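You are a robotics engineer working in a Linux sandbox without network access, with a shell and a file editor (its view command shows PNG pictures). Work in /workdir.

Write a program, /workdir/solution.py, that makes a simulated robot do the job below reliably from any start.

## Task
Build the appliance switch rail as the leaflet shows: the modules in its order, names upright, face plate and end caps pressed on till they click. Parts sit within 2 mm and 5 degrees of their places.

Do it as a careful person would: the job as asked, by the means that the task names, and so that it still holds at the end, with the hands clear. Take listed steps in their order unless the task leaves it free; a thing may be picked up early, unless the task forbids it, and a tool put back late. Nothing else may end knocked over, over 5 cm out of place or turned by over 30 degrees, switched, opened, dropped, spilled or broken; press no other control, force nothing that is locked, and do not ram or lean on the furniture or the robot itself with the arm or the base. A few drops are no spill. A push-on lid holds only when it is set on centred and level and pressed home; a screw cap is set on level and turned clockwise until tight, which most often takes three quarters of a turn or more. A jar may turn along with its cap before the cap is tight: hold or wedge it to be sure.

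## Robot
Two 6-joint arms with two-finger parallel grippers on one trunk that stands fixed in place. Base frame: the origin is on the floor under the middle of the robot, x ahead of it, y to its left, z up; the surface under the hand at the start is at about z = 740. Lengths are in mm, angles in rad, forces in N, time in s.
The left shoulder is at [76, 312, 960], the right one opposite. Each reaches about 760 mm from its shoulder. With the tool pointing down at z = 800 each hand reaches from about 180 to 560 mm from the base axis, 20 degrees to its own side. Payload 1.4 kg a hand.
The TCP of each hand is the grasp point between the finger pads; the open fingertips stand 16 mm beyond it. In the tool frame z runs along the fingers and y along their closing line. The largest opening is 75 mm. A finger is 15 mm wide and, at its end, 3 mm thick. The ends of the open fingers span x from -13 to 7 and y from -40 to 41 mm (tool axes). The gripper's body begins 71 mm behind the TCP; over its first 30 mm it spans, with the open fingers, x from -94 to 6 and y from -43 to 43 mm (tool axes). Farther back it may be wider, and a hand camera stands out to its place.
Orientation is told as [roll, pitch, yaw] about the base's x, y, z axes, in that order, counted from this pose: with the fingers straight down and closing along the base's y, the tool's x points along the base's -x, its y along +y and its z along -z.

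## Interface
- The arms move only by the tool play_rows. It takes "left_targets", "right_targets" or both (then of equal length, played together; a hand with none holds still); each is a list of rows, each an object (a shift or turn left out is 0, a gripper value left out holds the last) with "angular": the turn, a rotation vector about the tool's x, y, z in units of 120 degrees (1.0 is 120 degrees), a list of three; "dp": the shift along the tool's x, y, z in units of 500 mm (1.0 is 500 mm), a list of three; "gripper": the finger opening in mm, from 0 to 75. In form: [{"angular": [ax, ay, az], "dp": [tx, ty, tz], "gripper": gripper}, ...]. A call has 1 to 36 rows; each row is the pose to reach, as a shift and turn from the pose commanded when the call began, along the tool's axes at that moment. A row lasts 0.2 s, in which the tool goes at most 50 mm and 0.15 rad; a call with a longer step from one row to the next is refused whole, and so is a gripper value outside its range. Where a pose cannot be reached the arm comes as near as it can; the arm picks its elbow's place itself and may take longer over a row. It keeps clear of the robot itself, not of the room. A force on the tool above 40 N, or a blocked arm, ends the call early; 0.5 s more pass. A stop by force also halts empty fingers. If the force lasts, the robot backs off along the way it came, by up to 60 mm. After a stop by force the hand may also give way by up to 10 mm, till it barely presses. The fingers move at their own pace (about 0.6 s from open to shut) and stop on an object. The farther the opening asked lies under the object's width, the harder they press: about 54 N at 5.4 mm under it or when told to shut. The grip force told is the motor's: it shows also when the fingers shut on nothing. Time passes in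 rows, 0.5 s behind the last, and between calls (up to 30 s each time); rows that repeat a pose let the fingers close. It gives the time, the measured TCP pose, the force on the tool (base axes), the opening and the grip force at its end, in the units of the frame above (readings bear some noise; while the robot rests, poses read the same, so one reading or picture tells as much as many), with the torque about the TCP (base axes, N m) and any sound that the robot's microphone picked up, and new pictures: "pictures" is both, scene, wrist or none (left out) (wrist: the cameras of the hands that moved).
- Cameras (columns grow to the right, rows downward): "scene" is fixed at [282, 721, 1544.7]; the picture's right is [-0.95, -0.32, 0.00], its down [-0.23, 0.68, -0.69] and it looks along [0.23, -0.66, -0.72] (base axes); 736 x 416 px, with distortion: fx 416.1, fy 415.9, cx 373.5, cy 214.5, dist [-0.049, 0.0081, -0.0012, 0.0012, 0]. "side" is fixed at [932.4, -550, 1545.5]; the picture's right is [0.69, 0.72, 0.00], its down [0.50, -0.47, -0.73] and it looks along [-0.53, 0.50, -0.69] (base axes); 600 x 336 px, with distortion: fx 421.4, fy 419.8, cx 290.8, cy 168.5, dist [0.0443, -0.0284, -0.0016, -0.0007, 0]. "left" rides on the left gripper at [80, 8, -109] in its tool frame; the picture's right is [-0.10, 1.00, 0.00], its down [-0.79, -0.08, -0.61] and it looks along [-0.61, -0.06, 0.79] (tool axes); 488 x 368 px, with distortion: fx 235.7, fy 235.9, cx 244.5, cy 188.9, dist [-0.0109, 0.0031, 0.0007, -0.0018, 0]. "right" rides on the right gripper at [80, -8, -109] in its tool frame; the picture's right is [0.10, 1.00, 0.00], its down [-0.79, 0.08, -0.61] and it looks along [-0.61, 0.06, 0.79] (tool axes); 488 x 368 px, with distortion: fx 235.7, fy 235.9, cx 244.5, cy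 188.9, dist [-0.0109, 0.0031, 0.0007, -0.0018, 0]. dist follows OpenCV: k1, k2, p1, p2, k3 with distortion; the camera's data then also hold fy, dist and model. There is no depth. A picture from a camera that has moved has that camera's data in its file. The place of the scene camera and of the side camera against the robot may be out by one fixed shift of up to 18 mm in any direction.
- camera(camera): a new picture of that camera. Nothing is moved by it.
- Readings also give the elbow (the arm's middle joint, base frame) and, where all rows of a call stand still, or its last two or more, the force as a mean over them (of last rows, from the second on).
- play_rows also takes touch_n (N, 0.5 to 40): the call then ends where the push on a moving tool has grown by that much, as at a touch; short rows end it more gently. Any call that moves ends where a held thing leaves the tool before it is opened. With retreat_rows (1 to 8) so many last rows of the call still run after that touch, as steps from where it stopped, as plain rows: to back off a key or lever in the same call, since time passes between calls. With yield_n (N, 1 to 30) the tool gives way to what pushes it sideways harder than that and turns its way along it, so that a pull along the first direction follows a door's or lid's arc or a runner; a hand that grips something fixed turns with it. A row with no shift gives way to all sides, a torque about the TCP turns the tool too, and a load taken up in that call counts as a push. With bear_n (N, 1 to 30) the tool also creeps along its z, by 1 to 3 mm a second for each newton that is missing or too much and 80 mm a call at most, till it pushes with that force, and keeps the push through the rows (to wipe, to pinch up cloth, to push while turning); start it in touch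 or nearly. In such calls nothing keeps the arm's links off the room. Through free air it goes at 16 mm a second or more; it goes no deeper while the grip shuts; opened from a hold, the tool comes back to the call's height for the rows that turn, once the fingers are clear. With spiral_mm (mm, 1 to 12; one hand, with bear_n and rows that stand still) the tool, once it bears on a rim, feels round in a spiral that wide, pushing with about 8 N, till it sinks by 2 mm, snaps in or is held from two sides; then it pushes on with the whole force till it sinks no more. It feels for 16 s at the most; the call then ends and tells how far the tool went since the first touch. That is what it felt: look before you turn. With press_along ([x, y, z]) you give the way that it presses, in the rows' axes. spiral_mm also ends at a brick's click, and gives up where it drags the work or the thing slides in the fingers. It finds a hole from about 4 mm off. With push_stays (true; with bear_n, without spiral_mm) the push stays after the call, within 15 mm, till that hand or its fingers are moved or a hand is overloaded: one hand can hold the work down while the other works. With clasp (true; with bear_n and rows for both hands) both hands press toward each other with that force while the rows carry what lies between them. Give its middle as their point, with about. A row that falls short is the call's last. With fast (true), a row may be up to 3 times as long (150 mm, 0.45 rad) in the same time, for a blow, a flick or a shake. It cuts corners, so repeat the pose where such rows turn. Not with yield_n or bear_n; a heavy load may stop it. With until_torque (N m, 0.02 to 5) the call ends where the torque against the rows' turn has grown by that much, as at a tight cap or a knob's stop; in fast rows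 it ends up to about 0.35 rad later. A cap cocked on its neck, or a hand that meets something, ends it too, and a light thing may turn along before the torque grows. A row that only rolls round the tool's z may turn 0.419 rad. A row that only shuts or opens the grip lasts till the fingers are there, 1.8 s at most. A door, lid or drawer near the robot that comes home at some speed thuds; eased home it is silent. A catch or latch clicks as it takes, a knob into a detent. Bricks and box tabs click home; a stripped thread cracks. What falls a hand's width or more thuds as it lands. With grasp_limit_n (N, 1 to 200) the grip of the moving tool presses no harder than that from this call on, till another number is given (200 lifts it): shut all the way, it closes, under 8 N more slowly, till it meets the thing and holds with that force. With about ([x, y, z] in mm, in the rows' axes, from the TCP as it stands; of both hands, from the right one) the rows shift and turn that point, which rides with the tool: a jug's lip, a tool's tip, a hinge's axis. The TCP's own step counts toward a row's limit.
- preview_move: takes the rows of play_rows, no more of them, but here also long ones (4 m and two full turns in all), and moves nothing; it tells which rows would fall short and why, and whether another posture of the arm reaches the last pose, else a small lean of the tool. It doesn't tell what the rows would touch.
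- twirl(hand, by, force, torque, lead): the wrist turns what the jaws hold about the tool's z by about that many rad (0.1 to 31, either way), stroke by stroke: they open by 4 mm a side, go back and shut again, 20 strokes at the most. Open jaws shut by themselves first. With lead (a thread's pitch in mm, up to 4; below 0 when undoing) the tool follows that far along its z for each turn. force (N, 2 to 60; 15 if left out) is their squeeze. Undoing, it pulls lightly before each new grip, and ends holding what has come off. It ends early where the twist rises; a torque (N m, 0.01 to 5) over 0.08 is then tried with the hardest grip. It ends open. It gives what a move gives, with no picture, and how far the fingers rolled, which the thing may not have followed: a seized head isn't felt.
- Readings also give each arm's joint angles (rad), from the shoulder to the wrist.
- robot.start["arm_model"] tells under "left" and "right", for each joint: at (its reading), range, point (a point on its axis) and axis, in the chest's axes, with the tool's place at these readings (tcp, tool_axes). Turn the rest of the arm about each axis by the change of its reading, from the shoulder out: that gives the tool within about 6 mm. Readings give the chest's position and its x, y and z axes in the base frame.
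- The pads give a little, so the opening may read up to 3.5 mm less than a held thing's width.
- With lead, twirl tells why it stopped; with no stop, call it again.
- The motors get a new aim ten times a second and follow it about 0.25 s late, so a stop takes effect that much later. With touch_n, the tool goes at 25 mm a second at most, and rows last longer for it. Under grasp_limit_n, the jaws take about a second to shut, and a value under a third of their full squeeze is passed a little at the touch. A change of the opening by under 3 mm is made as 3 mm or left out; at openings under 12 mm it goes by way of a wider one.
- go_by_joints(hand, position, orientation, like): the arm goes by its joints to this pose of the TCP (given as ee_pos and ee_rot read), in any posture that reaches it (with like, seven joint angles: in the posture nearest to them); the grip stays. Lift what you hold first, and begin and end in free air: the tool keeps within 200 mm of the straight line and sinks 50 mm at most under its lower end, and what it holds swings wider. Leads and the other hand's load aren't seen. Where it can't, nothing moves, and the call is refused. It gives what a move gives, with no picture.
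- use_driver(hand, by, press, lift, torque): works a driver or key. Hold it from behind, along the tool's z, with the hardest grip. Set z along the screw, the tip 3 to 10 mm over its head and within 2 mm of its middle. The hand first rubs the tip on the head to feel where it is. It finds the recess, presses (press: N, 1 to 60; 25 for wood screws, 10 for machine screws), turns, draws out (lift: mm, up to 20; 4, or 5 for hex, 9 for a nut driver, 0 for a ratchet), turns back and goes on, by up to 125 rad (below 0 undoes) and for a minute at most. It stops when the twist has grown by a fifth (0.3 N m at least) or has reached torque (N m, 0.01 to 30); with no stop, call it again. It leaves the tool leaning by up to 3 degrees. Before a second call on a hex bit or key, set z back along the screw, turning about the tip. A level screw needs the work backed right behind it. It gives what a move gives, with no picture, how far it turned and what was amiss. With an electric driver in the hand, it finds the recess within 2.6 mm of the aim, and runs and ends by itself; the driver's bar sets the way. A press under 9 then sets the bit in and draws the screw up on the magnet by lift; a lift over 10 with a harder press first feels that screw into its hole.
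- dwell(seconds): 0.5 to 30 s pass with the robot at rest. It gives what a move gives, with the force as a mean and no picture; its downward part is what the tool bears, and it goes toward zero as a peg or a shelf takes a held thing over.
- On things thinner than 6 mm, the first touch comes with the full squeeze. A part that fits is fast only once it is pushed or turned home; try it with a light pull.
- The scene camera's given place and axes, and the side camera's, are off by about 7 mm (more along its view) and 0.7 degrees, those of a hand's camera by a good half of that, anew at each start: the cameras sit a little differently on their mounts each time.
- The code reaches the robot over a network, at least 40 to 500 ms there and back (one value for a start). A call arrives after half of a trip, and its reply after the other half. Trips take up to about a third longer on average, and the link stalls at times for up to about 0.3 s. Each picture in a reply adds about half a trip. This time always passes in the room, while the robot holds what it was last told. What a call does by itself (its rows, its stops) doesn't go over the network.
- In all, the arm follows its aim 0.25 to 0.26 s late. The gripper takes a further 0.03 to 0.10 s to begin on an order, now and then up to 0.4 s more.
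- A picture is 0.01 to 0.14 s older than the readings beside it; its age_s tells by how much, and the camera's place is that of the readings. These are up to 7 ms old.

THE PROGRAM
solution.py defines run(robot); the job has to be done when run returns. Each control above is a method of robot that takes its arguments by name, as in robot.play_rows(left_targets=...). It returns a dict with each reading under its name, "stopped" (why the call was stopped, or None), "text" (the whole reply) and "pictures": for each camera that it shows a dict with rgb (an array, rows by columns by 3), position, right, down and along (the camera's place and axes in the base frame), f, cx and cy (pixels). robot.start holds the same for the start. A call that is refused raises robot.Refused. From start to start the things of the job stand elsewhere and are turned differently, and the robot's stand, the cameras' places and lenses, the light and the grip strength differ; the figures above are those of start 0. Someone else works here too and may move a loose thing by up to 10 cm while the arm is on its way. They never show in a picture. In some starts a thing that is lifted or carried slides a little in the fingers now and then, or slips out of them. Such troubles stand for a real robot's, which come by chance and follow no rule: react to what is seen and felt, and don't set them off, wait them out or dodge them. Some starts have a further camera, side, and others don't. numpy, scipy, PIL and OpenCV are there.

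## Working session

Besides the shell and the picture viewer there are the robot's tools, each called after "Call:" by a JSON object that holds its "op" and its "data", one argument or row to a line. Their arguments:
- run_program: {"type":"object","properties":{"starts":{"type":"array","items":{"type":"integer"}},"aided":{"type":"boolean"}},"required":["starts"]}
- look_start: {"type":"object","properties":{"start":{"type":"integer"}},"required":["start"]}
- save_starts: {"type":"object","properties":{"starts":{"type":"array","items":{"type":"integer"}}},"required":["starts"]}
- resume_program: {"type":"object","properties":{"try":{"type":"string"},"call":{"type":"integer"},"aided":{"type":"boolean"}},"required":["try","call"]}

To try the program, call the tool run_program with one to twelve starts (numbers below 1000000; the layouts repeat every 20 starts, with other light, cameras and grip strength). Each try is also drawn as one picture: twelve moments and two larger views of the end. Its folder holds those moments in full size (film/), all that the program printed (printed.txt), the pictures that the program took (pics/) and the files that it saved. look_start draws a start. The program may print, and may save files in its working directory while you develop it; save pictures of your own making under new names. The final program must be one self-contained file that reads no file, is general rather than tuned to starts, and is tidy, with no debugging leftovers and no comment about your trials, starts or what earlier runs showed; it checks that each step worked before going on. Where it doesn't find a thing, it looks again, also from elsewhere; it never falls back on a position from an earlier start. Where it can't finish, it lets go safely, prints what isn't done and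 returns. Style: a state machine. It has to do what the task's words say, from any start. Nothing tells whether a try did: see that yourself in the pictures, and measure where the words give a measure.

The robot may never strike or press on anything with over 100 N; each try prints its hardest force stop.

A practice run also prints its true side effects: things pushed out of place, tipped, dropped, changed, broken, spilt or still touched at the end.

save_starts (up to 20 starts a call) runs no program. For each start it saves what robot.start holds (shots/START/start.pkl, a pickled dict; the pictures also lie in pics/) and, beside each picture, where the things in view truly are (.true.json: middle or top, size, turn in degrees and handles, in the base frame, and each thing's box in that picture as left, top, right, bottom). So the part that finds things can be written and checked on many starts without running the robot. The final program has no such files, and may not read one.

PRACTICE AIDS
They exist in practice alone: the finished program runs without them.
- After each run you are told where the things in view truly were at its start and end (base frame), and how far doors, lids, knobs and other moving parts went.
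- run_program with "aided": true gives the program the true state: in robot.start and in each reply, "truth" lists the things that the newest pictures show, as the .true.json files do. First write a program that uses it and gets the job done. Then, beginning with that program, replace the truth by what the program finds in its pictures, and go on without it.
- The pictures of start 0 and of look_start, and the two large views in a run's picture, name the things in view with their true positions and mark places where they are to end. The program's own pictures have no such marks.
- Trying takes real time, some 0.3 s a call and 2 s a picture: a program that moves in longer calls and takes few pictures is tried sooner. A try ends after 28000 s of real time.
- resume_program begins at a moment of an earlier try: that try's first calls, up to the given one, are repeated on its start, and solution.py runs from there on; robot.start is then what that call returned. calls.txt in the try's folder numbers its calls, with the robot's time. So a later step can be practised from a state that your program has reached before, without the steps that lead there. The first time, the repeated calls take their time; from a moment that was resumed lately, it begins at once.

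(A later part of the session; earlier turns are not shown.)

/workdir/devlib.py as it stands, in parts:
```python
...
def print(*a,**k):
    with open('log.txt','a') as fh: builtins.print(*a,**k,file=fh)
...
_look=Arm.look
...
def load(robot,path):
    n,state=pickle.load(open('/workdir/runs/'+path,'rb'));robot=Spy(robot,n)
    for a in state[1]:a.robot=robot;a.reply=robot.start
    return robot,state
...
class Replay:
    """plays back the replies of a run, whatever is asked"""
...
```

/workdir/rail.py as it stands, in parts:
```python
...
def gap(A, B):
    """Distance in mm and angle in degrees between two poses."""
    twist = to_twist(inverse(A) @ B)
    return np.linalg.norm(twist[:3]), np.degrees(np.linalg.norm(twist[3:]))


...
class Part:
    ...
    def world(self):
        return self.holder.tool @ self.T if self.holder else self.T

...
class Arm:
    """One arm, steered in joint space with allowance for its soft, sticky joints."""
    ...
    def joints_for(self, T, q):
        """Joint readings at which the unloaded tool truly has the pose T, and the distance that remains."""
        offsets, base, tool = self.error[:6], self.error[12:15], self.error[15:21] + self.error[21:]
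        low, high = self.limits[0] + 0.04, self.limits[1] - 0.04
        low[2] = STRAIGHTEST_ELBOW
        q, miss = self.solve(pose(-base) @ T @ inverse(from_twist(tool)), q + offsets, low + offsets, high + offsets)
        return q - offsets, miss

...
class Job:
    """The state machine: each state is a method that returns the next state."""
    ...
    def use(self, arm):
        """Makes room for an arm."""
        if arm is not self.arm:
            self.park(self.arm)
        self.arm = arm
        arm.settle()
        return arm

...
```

View /workdir/runs/019_start100/film.png

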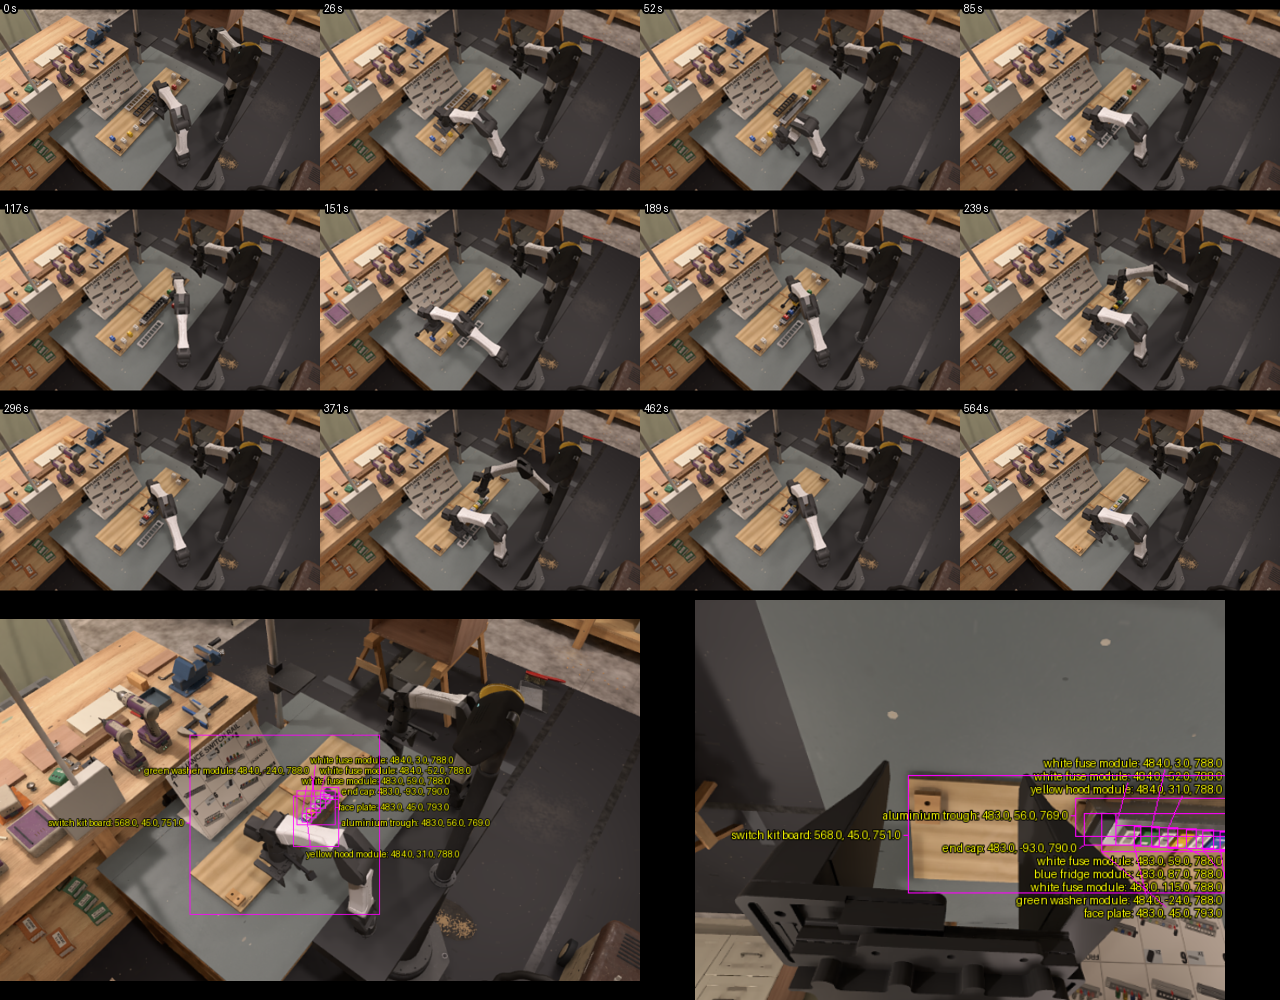

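```bash
cd /workdir && ctx(){ grep -B$3 -A$4 -m1 "$2" runs/019_start$1/log.txt | sed 's/  */ /g; s/ cpu.*//; s/board:[^ ]* //' | cut -c1-170; echo; }; ctx 100 "into place with the red" 9 6; ctx 100 "into place with the face" 7 4; ctx 104 "into place with the face" 9 6; ctx 104 "didn't close" 7 5; ctx 101 "isn't where" 6 7
```

```text
look 61 right corr [ 0.3 -0.3 0.5 0. 0.1 0.2] trough:179/0.77 grid:237/0.94 plate:201/0.81 red:140/0.76
## choose call 61 t=None red module
 plan red module left merit 0.85 cost 0.000 at [386.8 -77.9 740. 0. -0. -2.4]
## pick call 61 t=None red module
look 64 left corr [ 0.5 -2.7 1.7 -0.4 0.6 0.3] trough:148/0.94 grid:156/1.00 green:161/0.96 red:140/0.91 fuse:29/0.97
look 66 left corr [ 1.3 1.5 -0.2 -0. 0.1 -0.2] trough:152/0.84 grid:135/0.96 green:83/0.92 red:130/0.80
look 68 left corr [-0.4 -1.2 0.4 0. 0.1 0. ] trough:152/0.87 grid:133/0.96 green:122/0.84 red:137/0.82
look 70 left corr [ 0. 0.3 -0. -0. 0.1 0. ] trough:149/0.90 grid:113/0.99 green:104/0.91 red:131/0.76
## recover call 70 t=None red module
 TROUBLE the left hand doesn't get into place with the red module
## choose call 72 t=126.1 red module
 plan red module left merit 0.85 cost 0.000 at [386.9 -78.8 740.4 -0.1 -0. -2.1]
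## pick call 72 t=126.1 red module
look 74 left corr [ 0.3 0.8 0.2 -0.1 -0.2 -0.1] trough:149/0.97 grid:172/1.00 green:161/0.96 red:140/0.92 fuse:25/0.96
look 76 left corr [-0.1 0.4 -0.2 0.1 -0. -0. ] trough:152/0.87 grid:128/0.98 green:111/0.92 red:135/0.87
## fit call 77 t=131.8 red module

look 260 left corr [-0.3 0.1 -0. -0.2 0. 0. ] trough:65/0.86 plate:563/0.96
## fit call 261 t=427.7 face plate
look 263 left corr [ 2.3 -1.5 0.4 -0.1 -0. 0.1] plate:508/0.86 blue:45/0.84 green:34/0.76 fuse:39/0.97 fuse:53/1.00 yellow:42/0.88 fuse:40/0.85 fuse:31/0.77
look 265 left corr [-0. 0.4 0.7 0.1 0. 0.1] plate:507/0.87 blue:27/0.93 green:21/0.95 fuse:24/0.96 fuse:26/1.00 yellow:24/0.79 fuse:22/0.91 fuse:31/0.26
look 267 left corr [ 0.3 0.1 0.3 -0. -0. 0. ] plate:507/0.83 blue:25/1.00 green:22/0.91 fuse:23/0.96 fuse:26/0.96 yellow:25/0.84 fuse:23/0.96 fuse:23/0.48
look 269 left corr [-0.3 -0. -0.1 -0. -0.1 0. ] plate:507/0.83 blue:26/0.85 green:23/0.96 fuse:31/1.00 fuse:25/0.84 yellow:26/0.85 fuse:27/0.81 fuse:19/0.63
## recover call 269 t=None face plate
 TROUBLE the left hand doesn't get into place with the face plate
 off [-2.5 0.5 14.2 0.3 -7.6 0.1] clicked False open 53.6
look 271 left corr [-0. -0.4 0.1 -0. 0.1 -0. ] trough:39/0.97 grid:72/0.99 plate:508/0.85 blue:58/0.93 green:42/0.57 fuse:42/1.00 fuse:68/0.94 yellow:46/0.87 fuse:49/1.00
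## fit call 271 t=None face plate
look 273 left corr [-0.2 -0.2 0.3 0.1 -0. -0. ] grid:70/0.89 plate:506/0.90 blue:57/0.86 green:45/0.56 fuse:38/0.84 fuse:46/0.85 yellow:48/0.94 fuse:38/0.95 fuse:38/0.97

## read_leaflet call 16 t=None 
## choose call 18 t=None grid
 plan face plate left merit 1.64 cost 0.000 at [657.3 45.9 759.2 0.1 -0. -0.5] [390. 215. 740. 0. 0. 0.]
## pick call 18 t=None grid
look 20 left corr [-0.2 1.2 1.3 0. 0. 0.2] grid:113/0.96 plate:563/0.93
look 22 left corr [ 0.2 -1. -0.4 0. 0. 0.2] grid:143/0.94 plate:565/0.94
look 24 left corr [ 1.2 0.5 1. -0. -0. 0. ] grid:132/0.98 plate:563/0.95
look 26 left corr [ 0.1 -0.5 0.1 0. 0. -0.1] grid:101/1.00 plate:564/0.93
## recover call 26 t=None grid
 TROUBLE the left hand doesn't get into place with the face plate
## choose call 28 t=46.0 grid
 plan face plate left merit 1.64 cost 0.000 at [656.9 44.2 759.2 0.2 -0.2 -0.1] [390. 215. 740. 0. 0. 0.]
## pick call 28 t=46.0 grid
look 30 left corr [-0.5 0. -0.7 -0. -0.1 0.1] grid:116/0.99 plate:576/0.92
look 32 left corr [-0.3 0.1 -0.4 -0. 0. -0.1] grid:156/0.89 plate:509/0.92
## put_aside call 33 t=51.9 grid

## choose call 75 t=None red module
 plan red module left merit 0.85 cost 0.000 at [390. -73.9 740.2 -0. 0. 0.2]
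## pick call 75 t=None red module
look 78 left corr [ 1.6 -0.3 2. -0.7 0.9 0.2] trough:151/0.95 grid:191/1.00 green:116/0.97 red:140/0.95
look 80 left corr [ 0.5 0.5 -0.6 -0. -0.1 -0.1] trough:151/0.93 grid:141/0.96 green:80/0.94 red:133/0.89
look 82 left corr [ 0.8 1. -0.1 -0.1 0. -0.1] trough:148/0.86 grid:124/0.99 green:62/0.87 red:138/0.88
## recover call 83 t=134.7 red module
 TROUBLE the fingers didn't close on the red module
## choose call 85 t=138.1 red module
 plan red module left merit 0.85 cost 0.000 at [390. -74.7 740.6 -0. 0. 0.4]
## pick call 85 t=138.1 red module
look 87 left corr [-1.4 -1.5 0.8 0.1 -0. -0. ] trough:151/0.93 grid:177/1.00 green:120/0.96 red:139/0.96
look 89 left corr [ 0.2 0. -0.3 -0. 0.1 0.1] trough:151/0.82 grid:124/0.99 green:68/0.87 red:134/0.84

look 149 right corr [-0.1 0.5 0.5 0.1 -0. -0.1] trough:305/0.92 grid:389/0.91 plate:219/0.88 blue:99/0.92 green:117/0.72 red:100/0.81 yellow:101/0.86 fuse:106/0.92
## choose call 149 t=None fuse
 plan fuse left merit 0.85 cost 0.000 at [493.2 379.7 752.9 -0.2 0. 0.1]
## pick call 149 t=None fuse
look 152 left corr [-3.2 1.7 -2.9 -0. -0. -0.2] trough:139/0.87 plate:286/0.83 fuse:140/0.00 fuse:142/0.98 cap:51/0.86
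## recover call 152 t=None fuse
 TROUBLE the fuse isn't where it was
## choose call 154 t=232.3 fuse
## search call 154 t=232.3 fuse
look 156 left corr [ 2. -2. 1.6 0.2 -0.3 -0.2] trough:137/0.99 grid:40/0.80 plate:207/0.99 red:51/0.96 fuse:157/0.79 cap:120/0.78
look 158 left corr [-0.1 -0.3 0.1 0.1 -0.1 0. ] trough:96/0.91 grid:20/1.00 plate:299/0.99 fuse:161/0.90 cap:90/1.00
look 160 left corr [-0.6 0.9 -0.2 0. -0. 0.2] trough:250/0.88 grid:185/0.99 plate:588/0.96 blue:103/0.95 red:97/0.90 yellow:54/0.87 fuse:156/0.80 cap:120/0.95
 missing [] gland 1 [('trough', [483.0, 45.0, 753.0, 0.0], 0.88), ('face plate', [386.0, 214.0, 741.0, 0.0], 0.96), ('fuse', [493.0, -291.0, 753.0, 0.0], 0.0), ('fuse', [
## choose call 160 t=None fuse
```

```bash
cd /workdir && cp rail.py tmp/rail019.py && grep -A2 "missing \[\]" runs/019_start101/log.txt | tail -2 | cut -c1-200; cat > rep.py <<'E'
"""replays a run with the code that made it; collects looks and moves"""
import sys,importlib.util
run,code=sys.argv[1:3]
spec=importlib.util.spec_from_file_location('rail',code);m=importlib.util.module_from_spec(spec);sys.modules['rail']=m;spec.loader.exec_module(m)
from devlib import *
import devlib
looks=[];moves=[]
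rb=Replay(run)
def look(self,*a,**k):
    before=self.tool.copy();view=devlib._look(self,*a,**k)
    parts=[(id(p),p.kind,p.colour,p.world.copy(),p.T.copy() if p.holder else None,job.fitted[p].y if p in job.fitted else None,p.seen,p.match) for p in self.belief.parts if p.holder in(None,self)]
    view.maps=view.image=None
    looks.append(dict(n=rb.n,side=self.side,view=view,parts=parts,touching=k.get('touching'),step=job.steps[0].y if job.steps else None,before=before,tool=self.tool.copy(),q=self.q,load=self.load,mount=self.mount))
    return view
Arm.look=look
_f=Arm.follow
def follow(self,poses,forces=None,grip=None,**o):
    q0,sag,lag,o0,ad=self.q.copy(),self.sag.copy(),self.lag.copy(),self.ordered.copy(),self.adrift
    _f(self,poses,forces,grip,**o)
    moves.append(dict(n=rb.n,side=self.side,q0=q0,o0=o0,q=self.q.copy(),ordered=self.ordered.copy(),sag=sag,lag=lag,free=forces is None,adrift=ad,goal=poses[-1],tool=self.tool.copy(),want=self.joints_for(poses[-1],self.links)[0],held=self.held and self.held.kind,rows=len(poses)))
Arm.follow=follow
job=Job(rb)
try:job.run()
except AssertionError as e:print('diverged',e)
pickle.dump((looks,moves),open(f'tmp/rep_{run}.pkl','wb'));print(run,len(looks),rb.n,len(rb.log))
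E
for s in 100 101 102 103 104 113; do echo 019_start$s; done | OMP_NUM_THREADS=1 xargs -P2 -I{} python3 rep.py {} tmp/rail019.py 2>&1 | grep -E "^019|diverged|Error"
```

```text
## choose call 160 t=None fuse
   plan fuse left merit 0.85 cost 0.000 at [493.2 249.9 752.7  -0.   -0.1   0.4]  cpu 0.2
FileNotFoundError: [Errno 2] No such file or directory: '/workdir/runs/<function run at 0x7f82441feb60>/replies.pkl'
FileNotFoundError: [Errno 2] No such file or directory: '/workdir/runs/<function run at 0x7f01e77eeb60>/replies.pkl'
FileNotFoundError: [Errno 2] No such file or directory: '/workdir/runs/<function run at 0x7f1b513f6b60>/replies.pkl'
FileNotFoundError: [Errno 2] No such file or directory: '/workdir/runs/<function run at 0x7f4db2ff2b60>/replies.pkl'
FileNotFoundError: [Errno 2] No such file or directory: '/workdir/runs/<function run at 0x7fb3ad3f2b60>/replies.pkl'
FileNotFoundError: [Errno 2] No such file or directory: '/workdir/runs/<function run at 0x7faa455f6b60>/replies.pkl'
```

```bash
cd /workdir && sed -i 's/^run,code=/RUN,code=/; s/Replay(run)/Replay(RUN)/; s/rep_{run}/rep_{RUN}/; s/print(run,/print(RUN,/' rep.py; for s in 100 101 102 103 104 113; do echo 019_start$s; done | OMP_NUM_THREADS=1 xargs -P2 -I{} python3 rep.py {} tmp/rail019.py 2>&1 | grep -E "^019|diverged|Error"; grep "missing \[\]" runs/019_start101/log.txt | tail -1 | grep -o "('fuse'[^)]*)"
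```

```text
('fuse', [493.0, -291.0, 753.0, 0.0], 0.0)
('fuse', [493.0, 250.0, 753.0, 0.0], 0.8)
('fuse', [567.0, -325.0, 753.0, 0.0], 0.0)
('fuse', [561.0, 308.0, 752.0, -4.0], 0.76)
```

```bash
cd /workdir && time OMP_NUM_THREADS=1 python3 rep.py 019_start103 tmp/rail019.py 2>&1 | tail -8; ls tmp/rep_*
```

```text
  File "/workdir/tmp/rail019.py", line 425, in flatten
    return self.sample(uv, image), self.clear(uv)
           ~~~~~~~~~~~^^^^^^^^^^^
  File "/workdir/tmp/rail019.py", line 338, in sample
    return cv2.remap(image, uv[..., 0], uv[..., 1], cv2.INTER_LINEAR, borderMode=cv2.BORDER_REPLICATE)
           ~~~~~~~~~^^^^^^^^^^^^^^^^^^^^^^^^^^^^^^^^^^^^^^^^^^^^^^^^^^^^^^^^^^^^^^^^^^^^^^^^^^^^^^^^^^
cv2.error: OpenCV(4.12.0) /io/opencv/modules/imgproc/src/imgwarp.cpp:694: error: (-215:Assertion failed) !ssize.empty() in function 'remapBilinear'

real	0m2.367s
user	0m2.242s
sys	0m0.137s
ls: cannot access 'tmp/rep_*': No such file or directory
```

```bash
cd /workdir && sed -i 's/^    view.maps=view.image=None/    import copy;view0,view=view,copy.copy(view);view.maps=view.image=None/; s/^    return view$/    return view0/' rep.py; for s in 100 101 102 103 104 113; do echo 019_start$s; done | OMP_NUM_THREADS=1 xargs -P2 -I{} python3 rep.py {} tmp/rail019.py 2>&1 | grep -E "^019|diverged|rror"
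```

```text
019_start101 126 308 308
019_start100 143 342 342
019_start102 115 284 284
019_start103 122 296 296
019_start104 115 289 289
019_start113 121 298 298
```

```bash
cd /workdir && cat > a2.py <<'E'
from devlib import *
import glob
np.set_printoptions(precision=1,suppress=True,linewidth=200)
for f in sorted(glob.glob('tmp/rep_019*')):
    looks,moves=pickle.load(open(f,'rb'))
    for side in('left','right'):
        M=[m for m in moves if m['side']==side and m['free'] and not m['adrift']]
        e=np.array([gap(m['goal'],m['tool'])[0] for m in M]);d=np.array([m['want']-m['q'] for m in M])*1e3
        print(f[-7:-4],side[0],len(M),'err p50/90/max',np.percentile(e,[50,90,100]),'rms',np.sqrt((d**2).mean(0)),'lag',M[-1]['lag']*1e3,'sag',M[-1]['sag']*1e3)
def show(run,a,b):
    looks,moves=pickle.load(open(f'tmp/rep_019_start{run}.pkl','rb'))
    for m in moves:
        if a<=m['n']<=b:print(run,m['n'],'err',m['goal'][:3,3]-m['tool'][:3,3],'dq',(m['q']-m['q0'])*1e3,'dord',(m['ordered']-m['o0'])*1e3,'stretch',(m['ordered']-m['q'])*1e3,'miss',(m['want']-m['q'])*1e3)
show(100,63,75);show(100,262,269);show(104,19,26);show(104,77,83)
E
python3 a2.py
```

```text
100 l 79 err p50/90/max [2.4 4.6 9.4] rms [ 3.7  6.8 10.   7.4  2.8  3.3] lag [ 1.9 14.8  4.8  3.2  4.8  2.8] sag [ 0.1 -6.3  1.9 -1.8  1.1 -0.2]
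100 r 58 err p50/90/max [2.  3.5 4.5] rms [3.7 4.4 8.  6.9 2.8 2.7] lag [ 3.5 11.9  7.4  5.9  5.6  4. ] sag [-0.5 -0.5 -2.5 -2.6  0.7  0.2]
101 l 78 err p50/90/max [2.1 3.9 6.3] rms [3.5 4.1 6.4 5.6 2.9 3. ] lag [ 3.1 14.4  6.3  5.   6.3  5.2] sag [-0.9 -5.8  4.5 -7.2 -1.1 -2.8]
101 r 45 err p50/90/max [1.8 3.9 6.2] rms [3.5 7.4 8.4 5.7 2.8 3.4] lag [ 2.9 12.4  5.6  7.   3.8  4.2] sag [ 0.5 -7.   4.7 -5.1  1.2  3.1]
102 l 69 err p50/90/max [1.9 3.8 8.1] rms [3.5 4.9 6.  5.6 3.3 3.3] lag [ 3.  12.9  6.8  5.1  5.6  3.7] sag [ 0.9 -2.2 -0.8 -0.3  1.8  1.2]
102 r 40 err p50/90/max [1.6 3.7 6. ] rms [3.5 6.  6.9 6.  2.9 3. ] lag [ 2.5 13.7  5.9  5.1  6.1  4.4] sag [ 1.  -4.7  2.1 -4.   0.1  1. ]
103 l 73 err p50/90/max [2.1 4.  9.7] rms [3.6 5.3 7.6 6.6 3.  2.7] lag [ 4.  13.2  7.4  6.4  5.2  2.9] sag [-3.2 -3.2  0.9 -3.1 -1.7 -0.1]
103 r 46 err p50/90/max [1.7 4.1 6.5] rms [3.4 6.1 8.3 6.4 3.  3.1] lag [ 3.5 12.1  5.5  4.8  4.3  3.4] sag [-1.2 -5.2  2.5 -5.4 -0.2 -2.4]
104 l 70 err p50/90/max [2.1 4.3 6.9] rms [3.7 6.  8.1 7.1 3.2 3.5] lag [ 2.2 14.   8.3  7.6  4.8  3.5] sag [ 1.  -0.9 -2.8 -0.6  2.   0.6]
104 r 43 err p50/90/max [1.5 2.7 4.7] rms [3.9 4.4 6.6 5.4 2.8 3. ] lag [ 2.4 14.5  7.7  8.   5.1  3.3] sag [ 0.8 -1.4 -2.3 -0.7 -0.8  1. ]
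113 l 72 err p50/90/max [1.9 4.2 8.6] rms [ 3.5  6.3 10.3  8.1  3.2  3. ] lag [ 3.1 13.5  7.   6.8  5.2  3.9] sag [-0.3 -0.4 -5.5  2.   0.6 -0.2]
113 r 48 err p50/90/max [1.8 3.4 5.1] rms [3.6 5.  7.6 5.4 2.8 3.4] lag [ 2.5 12.6  5.   5.4  6.6  4.3] sag [-0.7 -6.4  3.6 -2.  -0.9  0.7]
100 63 err [0.3 2.6 1.3] dq [1003.7  940.2 -938.7 -117.5 -117.8 -605.2] dord [1006.3  947.9 -915.1 -129.8 -128.8 -600.5] stretch [-0.3 10.  12.2 -7.3 -5.5 -3.1] miss [-6.8 -3.8  2.3  6.6  0.1  0.6]
100 65 err [-0.9 -1.8  2.5] dq [-22.   38.2  62.4 -97.4 -15.9   5.5] dord [-21.1  39.4  52.6 -92.  -13.3  10.5] stretch [ 0.6 11.1  2.4 -1.8 -3.   1.9] miss [ 7.8 -0.5 -8.8  8.4  2.6 -2.9]
100 67 err [-2.6  0.4 -3.9] dq [ 12.4   0.5 -27.   21.4   4.5  -6.8] dord [ 16.4 -21.6 -19.1  15.3  12.6  -7.8] stretch [  4.6 -10.9  10.2  -7.9   5.1   0.9] miss [ -1.1  -2.4  20.6 -15.1  -3.    5. ]
100 69 err [ 1.5 -1.1  4.7] dq [ -4.   -5.1  43.  -34.3  -4.    3.5] dord [ -9.6  -0.5  18.9 -15.7 -13.4   7.2] stretch [ -1.   -6.3 -13.9  10.7  -4.2   4.6] miss [  0.4   3.5 -25.2  20.1   0.7   0.2]
100 72 err [ 1.5 -1.8  5.8] dq [ -0.3 -32.5 -75.2 117.7  -0.7  -1.4] dord [  0.2 -39.  -80.9 120.7   0.    0. ] stretch [ -0.8 -12.2 -20.3  13.8  -3.5   5.9] miss [  1.3  -4.4 -13.5   7.9   0.7   1.4]
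100 73 err [ 1.4 -0.   0.4] dq [ -0.8   1.7 -21.4   9.4  -0.5   3.3] dord [ -2.7  26.2 -19.4   5.8  -1.    1. ] stretch [ -2.7  12.3 -18.2  10.3  -4.    3.5] miss [ 1.2  1.2 -4.  -0.   0.1 -1.8]
100 75 err [-0.8  0.5 -0.5] dq [   0.9   36.5   65.  -103.2    6.3    5.1] dord [   3.7   32.1   90.9 -116.3   12.7    2. ] stretch [ 0.1  7.9  7.7 -2.8  2.4  0.4] miss [ 2.3 -3.9  9.3 -4.4 -4.5 -3.9]
100 262 err [-0.2 -0.6  1. ] dq [ 297.1  274.4 -852.   416.6   89.7  292.2] dord [ 302.9  262.6 -849.9  404.8   98.6  300.1] stretch [  5.9   0.5   2.8 -12.1  12.3   5.8] miss [  0.8 -10.8  17.4 -16.1   7.1  -2.4]
100 264 err [ 2.7 -0.1  1.7] dq [  9.2  18.3  41.9 -63.4   8.2   0.9] dord [  4.2  22.5  42.3 -64.    3.3  -8.4] stretch [  0.9   4.7   3.2 -12.7   7.4  -3.5] miss [-6.3 -0.6 -5.2 -2.5 -1.7 -1.9]
100 266 err [0.6 0.7 2.7] dq [ -5.8  -1.5   4.  -12.3   3.7   7.4] dord [-10.6 -24.9   7.8  -9.3   3.6  12. ] stretch [ -3.9 -18.6   7.   -9.7   7.2   1.2] miss [ 1.1 -6.1  1.5  1.9 -0.9 -5.3]
100 268 err [ 1.2 -0.6  4.4] dq [ 0.4 -0.9  6.3 -2.7  4.2 -0.5] dord [ 0.  -5.3  2.9  3.   1.4 -8.8] stretch [ -4.2 -23.    3.6  -4.    4.4  -7.1] miss [ 1.8 -7.1 -2.7  2.9 -3.2 -3.2]
104 19 err [ 1.8 -2.7  2.8] dq [-245.9   31.4   15.5  292.8 -274.4  -94.8] dord [-248.4   38.    15.2  288.6 -283.5 -100.6] stretch [  0.1  21.8 -10.5   0.2  -4.1  -5. ] miss [  7.6   5.7 -21.7  10.9   4.3   3.6]
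104 21 err [ 2.1 -1.   3.7] dq [ 19.   14.1   9.1 -17.8  18.3  14.6] dord [ 22.4   6.9  18.1 -27.2  25.2  27. ] stretch [ 3.5 14.5 -1.5 -9.2  2.8  7.5] miss [-4.  -4.7 -1.7 -4.5 -5.2  3.1]
104 23 err [-0.5  2.3  1.9] dq [ -6.5   0.9  -3.8 -10.3  -6.1   6.9] dord [-14.8 -35.5   1.8  -5.2 -15.    1.3] stretch [ -4.8 -21.9   4.   -4.   -6.1   1.9] miss [ 0.4 -6.1  4.7  3.2  1.1 -4.2]
104 25 err [-2.7  0.1 -6.3] dq [ -2.1 -14.4  -4.7   6.4   3.5  -7.2] dord [ -0.7  -2.3 -24.2  22.5  12.9 -11.8] stretch [ -3.4  -9.8 -15.5  12.1   3.3  -2.7] miss [ 3.2  9.4  1.6  3.7 -2.1  4.1]
104 77 err [-1.1  0.4 -2. ] dq [1023.   835.8 -793.3 -183.  -108.4 -546.6] dord [1030.2  843.2 -781.8 -199.5 -115.2 -545.6] stretch [ 3.2 14.2  2.3 -4.3 -5.  -8.4] miss [-1.6  7.  -6.7  7.6  0.3 -2.2]
104 79 err [-1.5  1.4 -2.5] dq [ -8.1  46.   38.8 -85.6 -14.   -2.4] dord [-16.3  40.8  55.6 -96.8 -19.4  -0.3] stretch [ -5.    9.   19.1 -15.4 -10.3  -6.3] miss [ 1.6 -2.1 13.8 -7.7 -5.2  1.1]
104 81 err [0.9 0.6 2. ] dq [  2.5   1.9  16.2 -13.8  -5.4   0. ] dord [ 6.7  2.1  3.4 -2.3 -2.3 11.6] stretch [-0.7  9.1  6.3 -3.9 -7.1  5.2] miss [ 0.9 -0.8 -6.6  8.   0.9  3. ]
```

```bash
cd /workdir && cat > a3.py <<'E'
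from devlib import *
import glob
np.set_printoptions(precision=2,suppress=True,linewidth=200)
M=[]
for f in sorted(glob.glob('tmp/rep_019*')):
    looks,moves=pickle.load(open(f,'rb'))
    for m in moves:m['run']=f[-7:-4]
    M+=[m for m in moves if m['free'] and not m['adrift']]
S=np.array([m['ordered']-m['q'] for m in M])*1e3;dq=np.array([m['q']-m['q0'] for m in M])*1e3;S0=np.array([m['o0']-m['q0'] for m in M])*1e3
do=np.array([m['ordered']-m['o0'] for m in M])*1e3
small=np.abs(dq).max(1)<150
print(small.sum(),np.corrcoef(S[small].T))
import matplotlib;matplotlib.use('Agg');import matplotlib.pyplot as plt
fig,ax=plt.subplots(2,4,figsize=(15,7.5))
for j in range(4):
    ax[0,j].scatter((do+S0)[small,j],dq[small,j],s=6,c=S[small,1],cmap='coolwarm');ax[0,j].plot([-60,60],[-60,60],'k',lw=.5);ax[0,j].set_xlim(-60,60);ax[0,j].set_ylim(-60,60);ax[0,j].grid()
    ax[1,j].scatter(dq[small,j],S[small,j],s=6,c=S0[small,j],cmap='coolwarm');ax[1,j].grid()
plt.tight_layout();plt.savefig('v/a.jpg',dpi=85)
E
python3 a3.py; ls id*.py; head -50 id2.py
```

```text
400 [[ 1.    0.01 -0.09  0.04  0.46  0.34]
 [ 0.01  1.    0.09 -0.18  0.11  0.05]
 [-0.09  0.09  1.   -0.87 -0.01 -0.  ]
 [ 0.04 -0.18 -0.87  1.   -0.09 -0.03]
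 [ 0.46  0.11 -0.01 -0.09  1.    0.19]
 [ 0.34  0.05 -0.   -0.03  0.19  1.  ]]
id1.py
id2.py
import pickle,numpy as np
from dev import *
np.set_printoptions(precision=2,suppress=True,linewidth=200)
st=pickle.load(open('shots/1/start.pkl','rb'))
log=pickle.load(open('runs/004_start1/log.pkl','rb'))
A=Arm(st,'left');q0,_=A.ik(np.array([540.,200,840]),ori(0,20))
cur=None
for tag,side,p,R,r,c in log[1:]:
    q=np.array(r[side+'_joint angles'])[[0,1,3,4,5,6]]
    pm=np.array(r[side+'_ee_pos']);Rm=rpy(r[side+'_ee_rot'])
    pf,Rf,J=A.fk(q,True)
    qc,e=A.ik(p,R,q)
    J[:3]/=1000
    tau=J.T@np.r_[r[side+'_ft_force'],r[side+'_ft_torque']]
    if tag[0]=='j':
        j=int(tag[1])
        if tag!=cur: print('\n',tag,end=' ')
        print(f'{1000*(qc-q0)[j]:.0f}:{1000*(q-q0)[j]:.0f}({tau[j]:.2f})',end=' ')
    else: print('\n',tag,p,'pos',pm-p,'dq',np.round(1000*(qc-q)),'tau',tau,'F',r['left_ft_force'],end='')
    cur=tagTraceback (most recent call last):
  File "/workdir/a3.py", line 13, in <module>
    import matplotlib;matplotlib.use('Agg');import matplotlib.pyplot as plt
    ^^^^^^^^^^^^^^^^^
ModuleNotFoundError: No module named 'matplotlib'
```

```bash
cd /workdir && ls && wc -l src/*.py && cat build.sh && cat src/a_geom.py src/b_kit.py
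```

```text
__pycache__
a1.py
a2.py
a3.py
build.sh
dev.py
dev_solution.py
devlib.py
f1.py
f2.py
g1.py
g2.py
g3.py
g4.py
g5.py
id1.py
id2.py
kin.py
mont.py
pics
r1.py
rail.py
rep.py
rot.py
runs
shots
solution.py
src
start0
summ.py
surv.py
t1.py
t10.py
t11.py
t12.py
t13.py
t2.py
t3.py
t4.py
t5.py
t6.py
t7.py
t8.py
t9.py
tmp
trk.py
v
   94 src/a_geom.py
  153 src/b_kit.py
  239 src/c_view.py
  152 src/d_belief.py
  240 src/e_arm.py
  167 src/f_find.py
   92 src/g_plan.py
  180 src/h_hand.py
  273 src/i_job.py
 1590 total
#!/bin/sh
cd /workdir; cat src/*.py > rail.py
"""Builds the appliance switch rail with two soft arms and their hand cameras.

The arm readings are some degrees off, so every picture is fitted to edge models of the kit.
One Kalman filter holds the poses of the parts and the reading errors of both arms.
Parts go in corner first, which lets the soft joints take up the last millimetres.
Lengths are in mm, forces in N; angles are in rad unless a name or a table says degrees.
"""
from itertools import permutations, product

import cv2
import numpy as np

# --------------------------------------------------------------------------- poses

X, Y, Z = np.eye(3)


def rotation(rotvec):
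    return cv2.Rodrigues(np.asarray(rotvec, float))[0]


def rotvec_of(R):
    v = np.array([R[2, 1] - R[1, 2], R[0, 2] - R[2, 0], R[1, 0] - R[0, 1]]) / 2
    sine, cosine = np.linalg.norm(v), (np.trace(R) - 1) / 2
    if cosine < -0.9:
        return cv2.Rodrigues(R)[0].ravel()
    return v * np.arctan2(sine, cosine) / sine if sine > 1e-12 else v


def pose(place=(0, 0, 0), R=None):
    T = np.eye(4)
    T[:3, 3] = place
    if R is not None:
        T[:3, :3] = R
    return T


def shift(x=0.0, y=0.0, z=0.0):
    return pose((x, y, z))


def turn(axis, degrees):
    return pose(R=rotation(axis * np.radians(degrees)))


def inverse(T):
    return pose(-T[:3, :3].T @ T[:3, 3], T[:3, :3].T)


def carry(T, points):
    return np.asarray(points, float) @ T[:3, :3].T + T[:3, 3]


def about(point, motion):
    """The motion carried out about a point."""
    return pose(point) @ motion @ pose(-np.asarray(point, float))


def from_twist(twist):
    return pose(twist[:3], rotation(twist[3:]))


def to_twist(T):
    return np.r_[T[:3, 3], rotvec_of(T[:3, :3])]


def blend(A, B, share):
    return A @ from_twist(to_twist(inverse(A) @ B) * share)


def heading(T):
    return np.degrees(np.arctan2(T[1, 0], T[0, 0]))


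def gap(A, B):
    """Distance in mm and angle in degrees between two poses."""
    twist = to_twist(inverse(A) @ B)
    return np.linalg.norm(twist[:3]), np.degrees(np.linalg.norm(twist[3:]))


def adjoint(T):
    """Maps a small twist in the frame T to the same motion in T's parent frame."""
    R = T[:3, :3]
    return np.block([[R, np.cross(T[:3, 3], R.T).T], [np.zeros((3, 3)), R]])


DOWN = pose(R=np.diag([-1.0, 1.0, -1.0]))


def pointing(yaw, tilt):
    """Fingers down, leaning by tilt degrees toward the direction yaw; the camera is behind."""
    return turn(Z, yaw) @ turn(Y, -tilt) @ DOWN


# --------------------------------------------------------------------------- the kit
# Part frames: x across the rail, y along it toward the gland, z up from the part's underside.

TABLE_Z, BOARD_Z, BOARD_THICK = 740.0, 752.0, 10.3
BOARD_HALF = (125.0, 430.0)
PITCH = 28.0
SLOT_Y = (3.5 - np.arange(8)) * PITCH
TROUGH_HIGH, GRID_HIGH, PLATE_HIGH, MODULE_HIGH, CAP_HIGH = 34.0, 15.8, 13.5, 43.7, 24.3
GRID_SINK, MODULE_SINK, PIN_LONG = 8.0, 28.3, 10.6
CAP_Y = 138.2


class Shape:
    """Edge points with their directions and face normals, and boxes that block the view."""

    def __init__(self, spacing=2.0):
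        self.spacing = spacing
        self.points, self.along, self.normals, self.boxes = [], [], [], []

    def edge(self, a, b, normal_a, normal_b):
        a, b = np.array(a, float), np.array(b, float)
        length = np.linalg.norm(b - a)
        count = max(1, int((length - 2) / self.spacing))
        margin = min(1.5 / length, 1 / 3)
        for share in margin + (1 - 2 * margin) * (np.arange(count) + 0.5) / count:
            self.points.append(a + (b - a) * share)
            self.along.append((b - a) / length)
            self.normals.append([normal_a, normal_b])

    def rim(self, hx, hy, z, y=0.0, up=1, out=1, ends=True):
        for s in (1, -1):
            self.edge((s * hx, y - hy, z), (s * hx, y + hy, z), up * Z, out * s * X)
            if ends:
                self.edge((-hx, y + s * hy, z), (hx, y + s * hy, z), up * Z, out * s * Y)

    def posts(self, hx, hy, low, high):
        for s in (1, -1):
            for t in (1, -1):
                self.edge((s * hx, t * hy, low), (s * hx, t * hy, high), s * X, t * Y)

    def ring(self, centre, radius):
        for angle in np.arange(12) * np.pi / 6:
            self.points.append(centre + radius * np.array([np.cos(angle), np.sin(angle), 0]))
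            self.along.append([-np.sin(angle), np.cos(angle), 0])
            self.normals.append([Z, Z])

    def box(self, xs, ys, zs):
        self.boxes.append([[min(xs), min(ys), min(zs)], [max(xs), max(ys), max(zs)]])

    def ladder(self, hx, hy, low, high, window_x, window_y):
        for s in (1, -1):
            self.box((s * window_x, s * hx), (-hy, hy), (low, high))
        for ys in zip(np.r_[hy, SLOT_Y - window_y], np.r_[SLOT_Y + window_y, -hy]):
            self.box((-window_x, window_x), ys, (low, high))
        self.rim(hx, hy, high)
        self.posts(hx, hy, 0, high)
        for y in SLOT_Y:
            self.rim(window_x, window_y, high, y, out=-1)

    def finish(self):
        for name in ("points", "along", "normals", "boxes"):
            setattr(self, name, np.array(getattr(self, name), float))
        self.low, self.high = self.boxes[:, 0].min(0), self.boxes[:, 1].max(0)
        self.centre = (self.low + self.high) / 2
        self.radius = np.linalg.norm(self.high - self.centre)
        return self


def make_shapes():
    board = Shape(6.0)
    board.rim(*BOARD_HALF, 0)
    board.rim(*BOARD_HALF, -BOARD_THICK, up=-1)
    board.box((-BOARD_HALF[0], BOARD_HALF[0]), (-BOARD_HALF[1], BOARD_HALF[1]), (-BOARD_THICK, -0.6))

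    trough = Shape()
    for s in (1, -1):
        trough.box((s * 24, s * 26.9), (-150.2, 150.2), (0, TROUGH_HIGH))
        trough.box((-26.9, 26.9), (s * 125.6, s * 150.2), (0, TROUGH_HIGH))
        for t in (1, -1):
            trough.ring(np.array([t * 14, s * CAP_Y, TROUGH_HIGH]), 4.1)
    trough.box((-26.9, 26.9), (-150.2, 150.2), (0, 2))
    trough.rim(26.9, 150.2, TROUGH_HIGH)
    trough.rim(24, 125.6, TROUGH_HIGH, out=-1)
    trough.posts(26.9, 150.2, 8, TROUGH_HIGH)

    grid = Shape()
    grid.ladder(23.5, 125, 0, GRID_HIGH, 18.2, 11.45)
    grid.rim(23.5, 125, 0, up=-1)

    plate = Shape()
    plate.ladder(27, 125, PLATE_HIGH - 2, PLATE_HIGH, 15.7, 11.15)
    plate.rim(27, 125, 0, up=-1, ends=False)
    for s in (1, -1):
        plate.box((s * 25, s * 27), (-125, 125), (0, PLATE_HIGH))

    module = Shape()
    flange = MODULE_SINK + 1.5
    module.box((-17.5, 17.5), (-10.6, 10.6), (0, MODULE_SINK))
    module.box((-21, 21), (-12.9, 12.9), (MODULE_SINK, flange))
    module.box((-14.6, 14.6), (-10.2, 10.2), (flange, MODULE_HIGH))
    module.rim(17.5, 10.6, 0, up=-1)
    module.posts(17.5, 10.6, 0, MODULE_SINK)
    module.rim(21, 12.9, flange)
    module.rim(14.6, 10.2, MODULE_HIGH)
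    module.posts(14.6, 10.2, flange, MODULE_HIGH)

    cap = Shape()
    cap.box((-26.3, 26.3), (-11.3, 11.3), (PIN_LONG, CAP_HIGH))
    cap.rim(26.3, 11.3, CAP_HIGH)
    cap.rim(26.3, 11.3, PIN_LONG, up=-1)
    cap.posts(26.3, 11.3, PIN_LONG, CAP_HIGH)

    shapes = dict(board=board, trough=trough, grid=grid, plate=plate, module=module, cap=cap)
    return {kind: shape.finish() for kind, shape in shapes.items()}


SHAPES = make_shapes()
COLOURS = ("red", "yellow", "green", "blue")
KIT = ([("trough", "pale"), ("grid", "dark"), ("plate", "pale")] + [("module", colour) for colour in COLOURS]
       + [("module", "pale")] * 4 + [("cap", "dark")] * 2)
LONG = ("trough", "grid", "plate")


def name_of(kind, colour):
    if kind == "module":
        return f"{colour} module" if colour in COLOURS else "fuse"
    return {"plate": "face plate", "cap": "end cap"}.get(kind, kind)


class Part:
    """A thing of the kit. Its pose T is in the room, or in the tool frame of its holder."""

    def __init__(self, kind, T, colour=None):
        self.kind, self.T, self.colour = kind, T, colour
        self.holder = None
        self.seen, self.match = 0, 0.0

    @property
    def name(self):
        return name_of(self.kind, self.colour)

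    @property
    def shape(self):
        return SHAPES[self.kind]

    @property
    def world(self):
        return self.holder.tool @ self.T if self.holder else self.T

    def correct(self, step):
        self.T = self.T @ from_twist(step)
```

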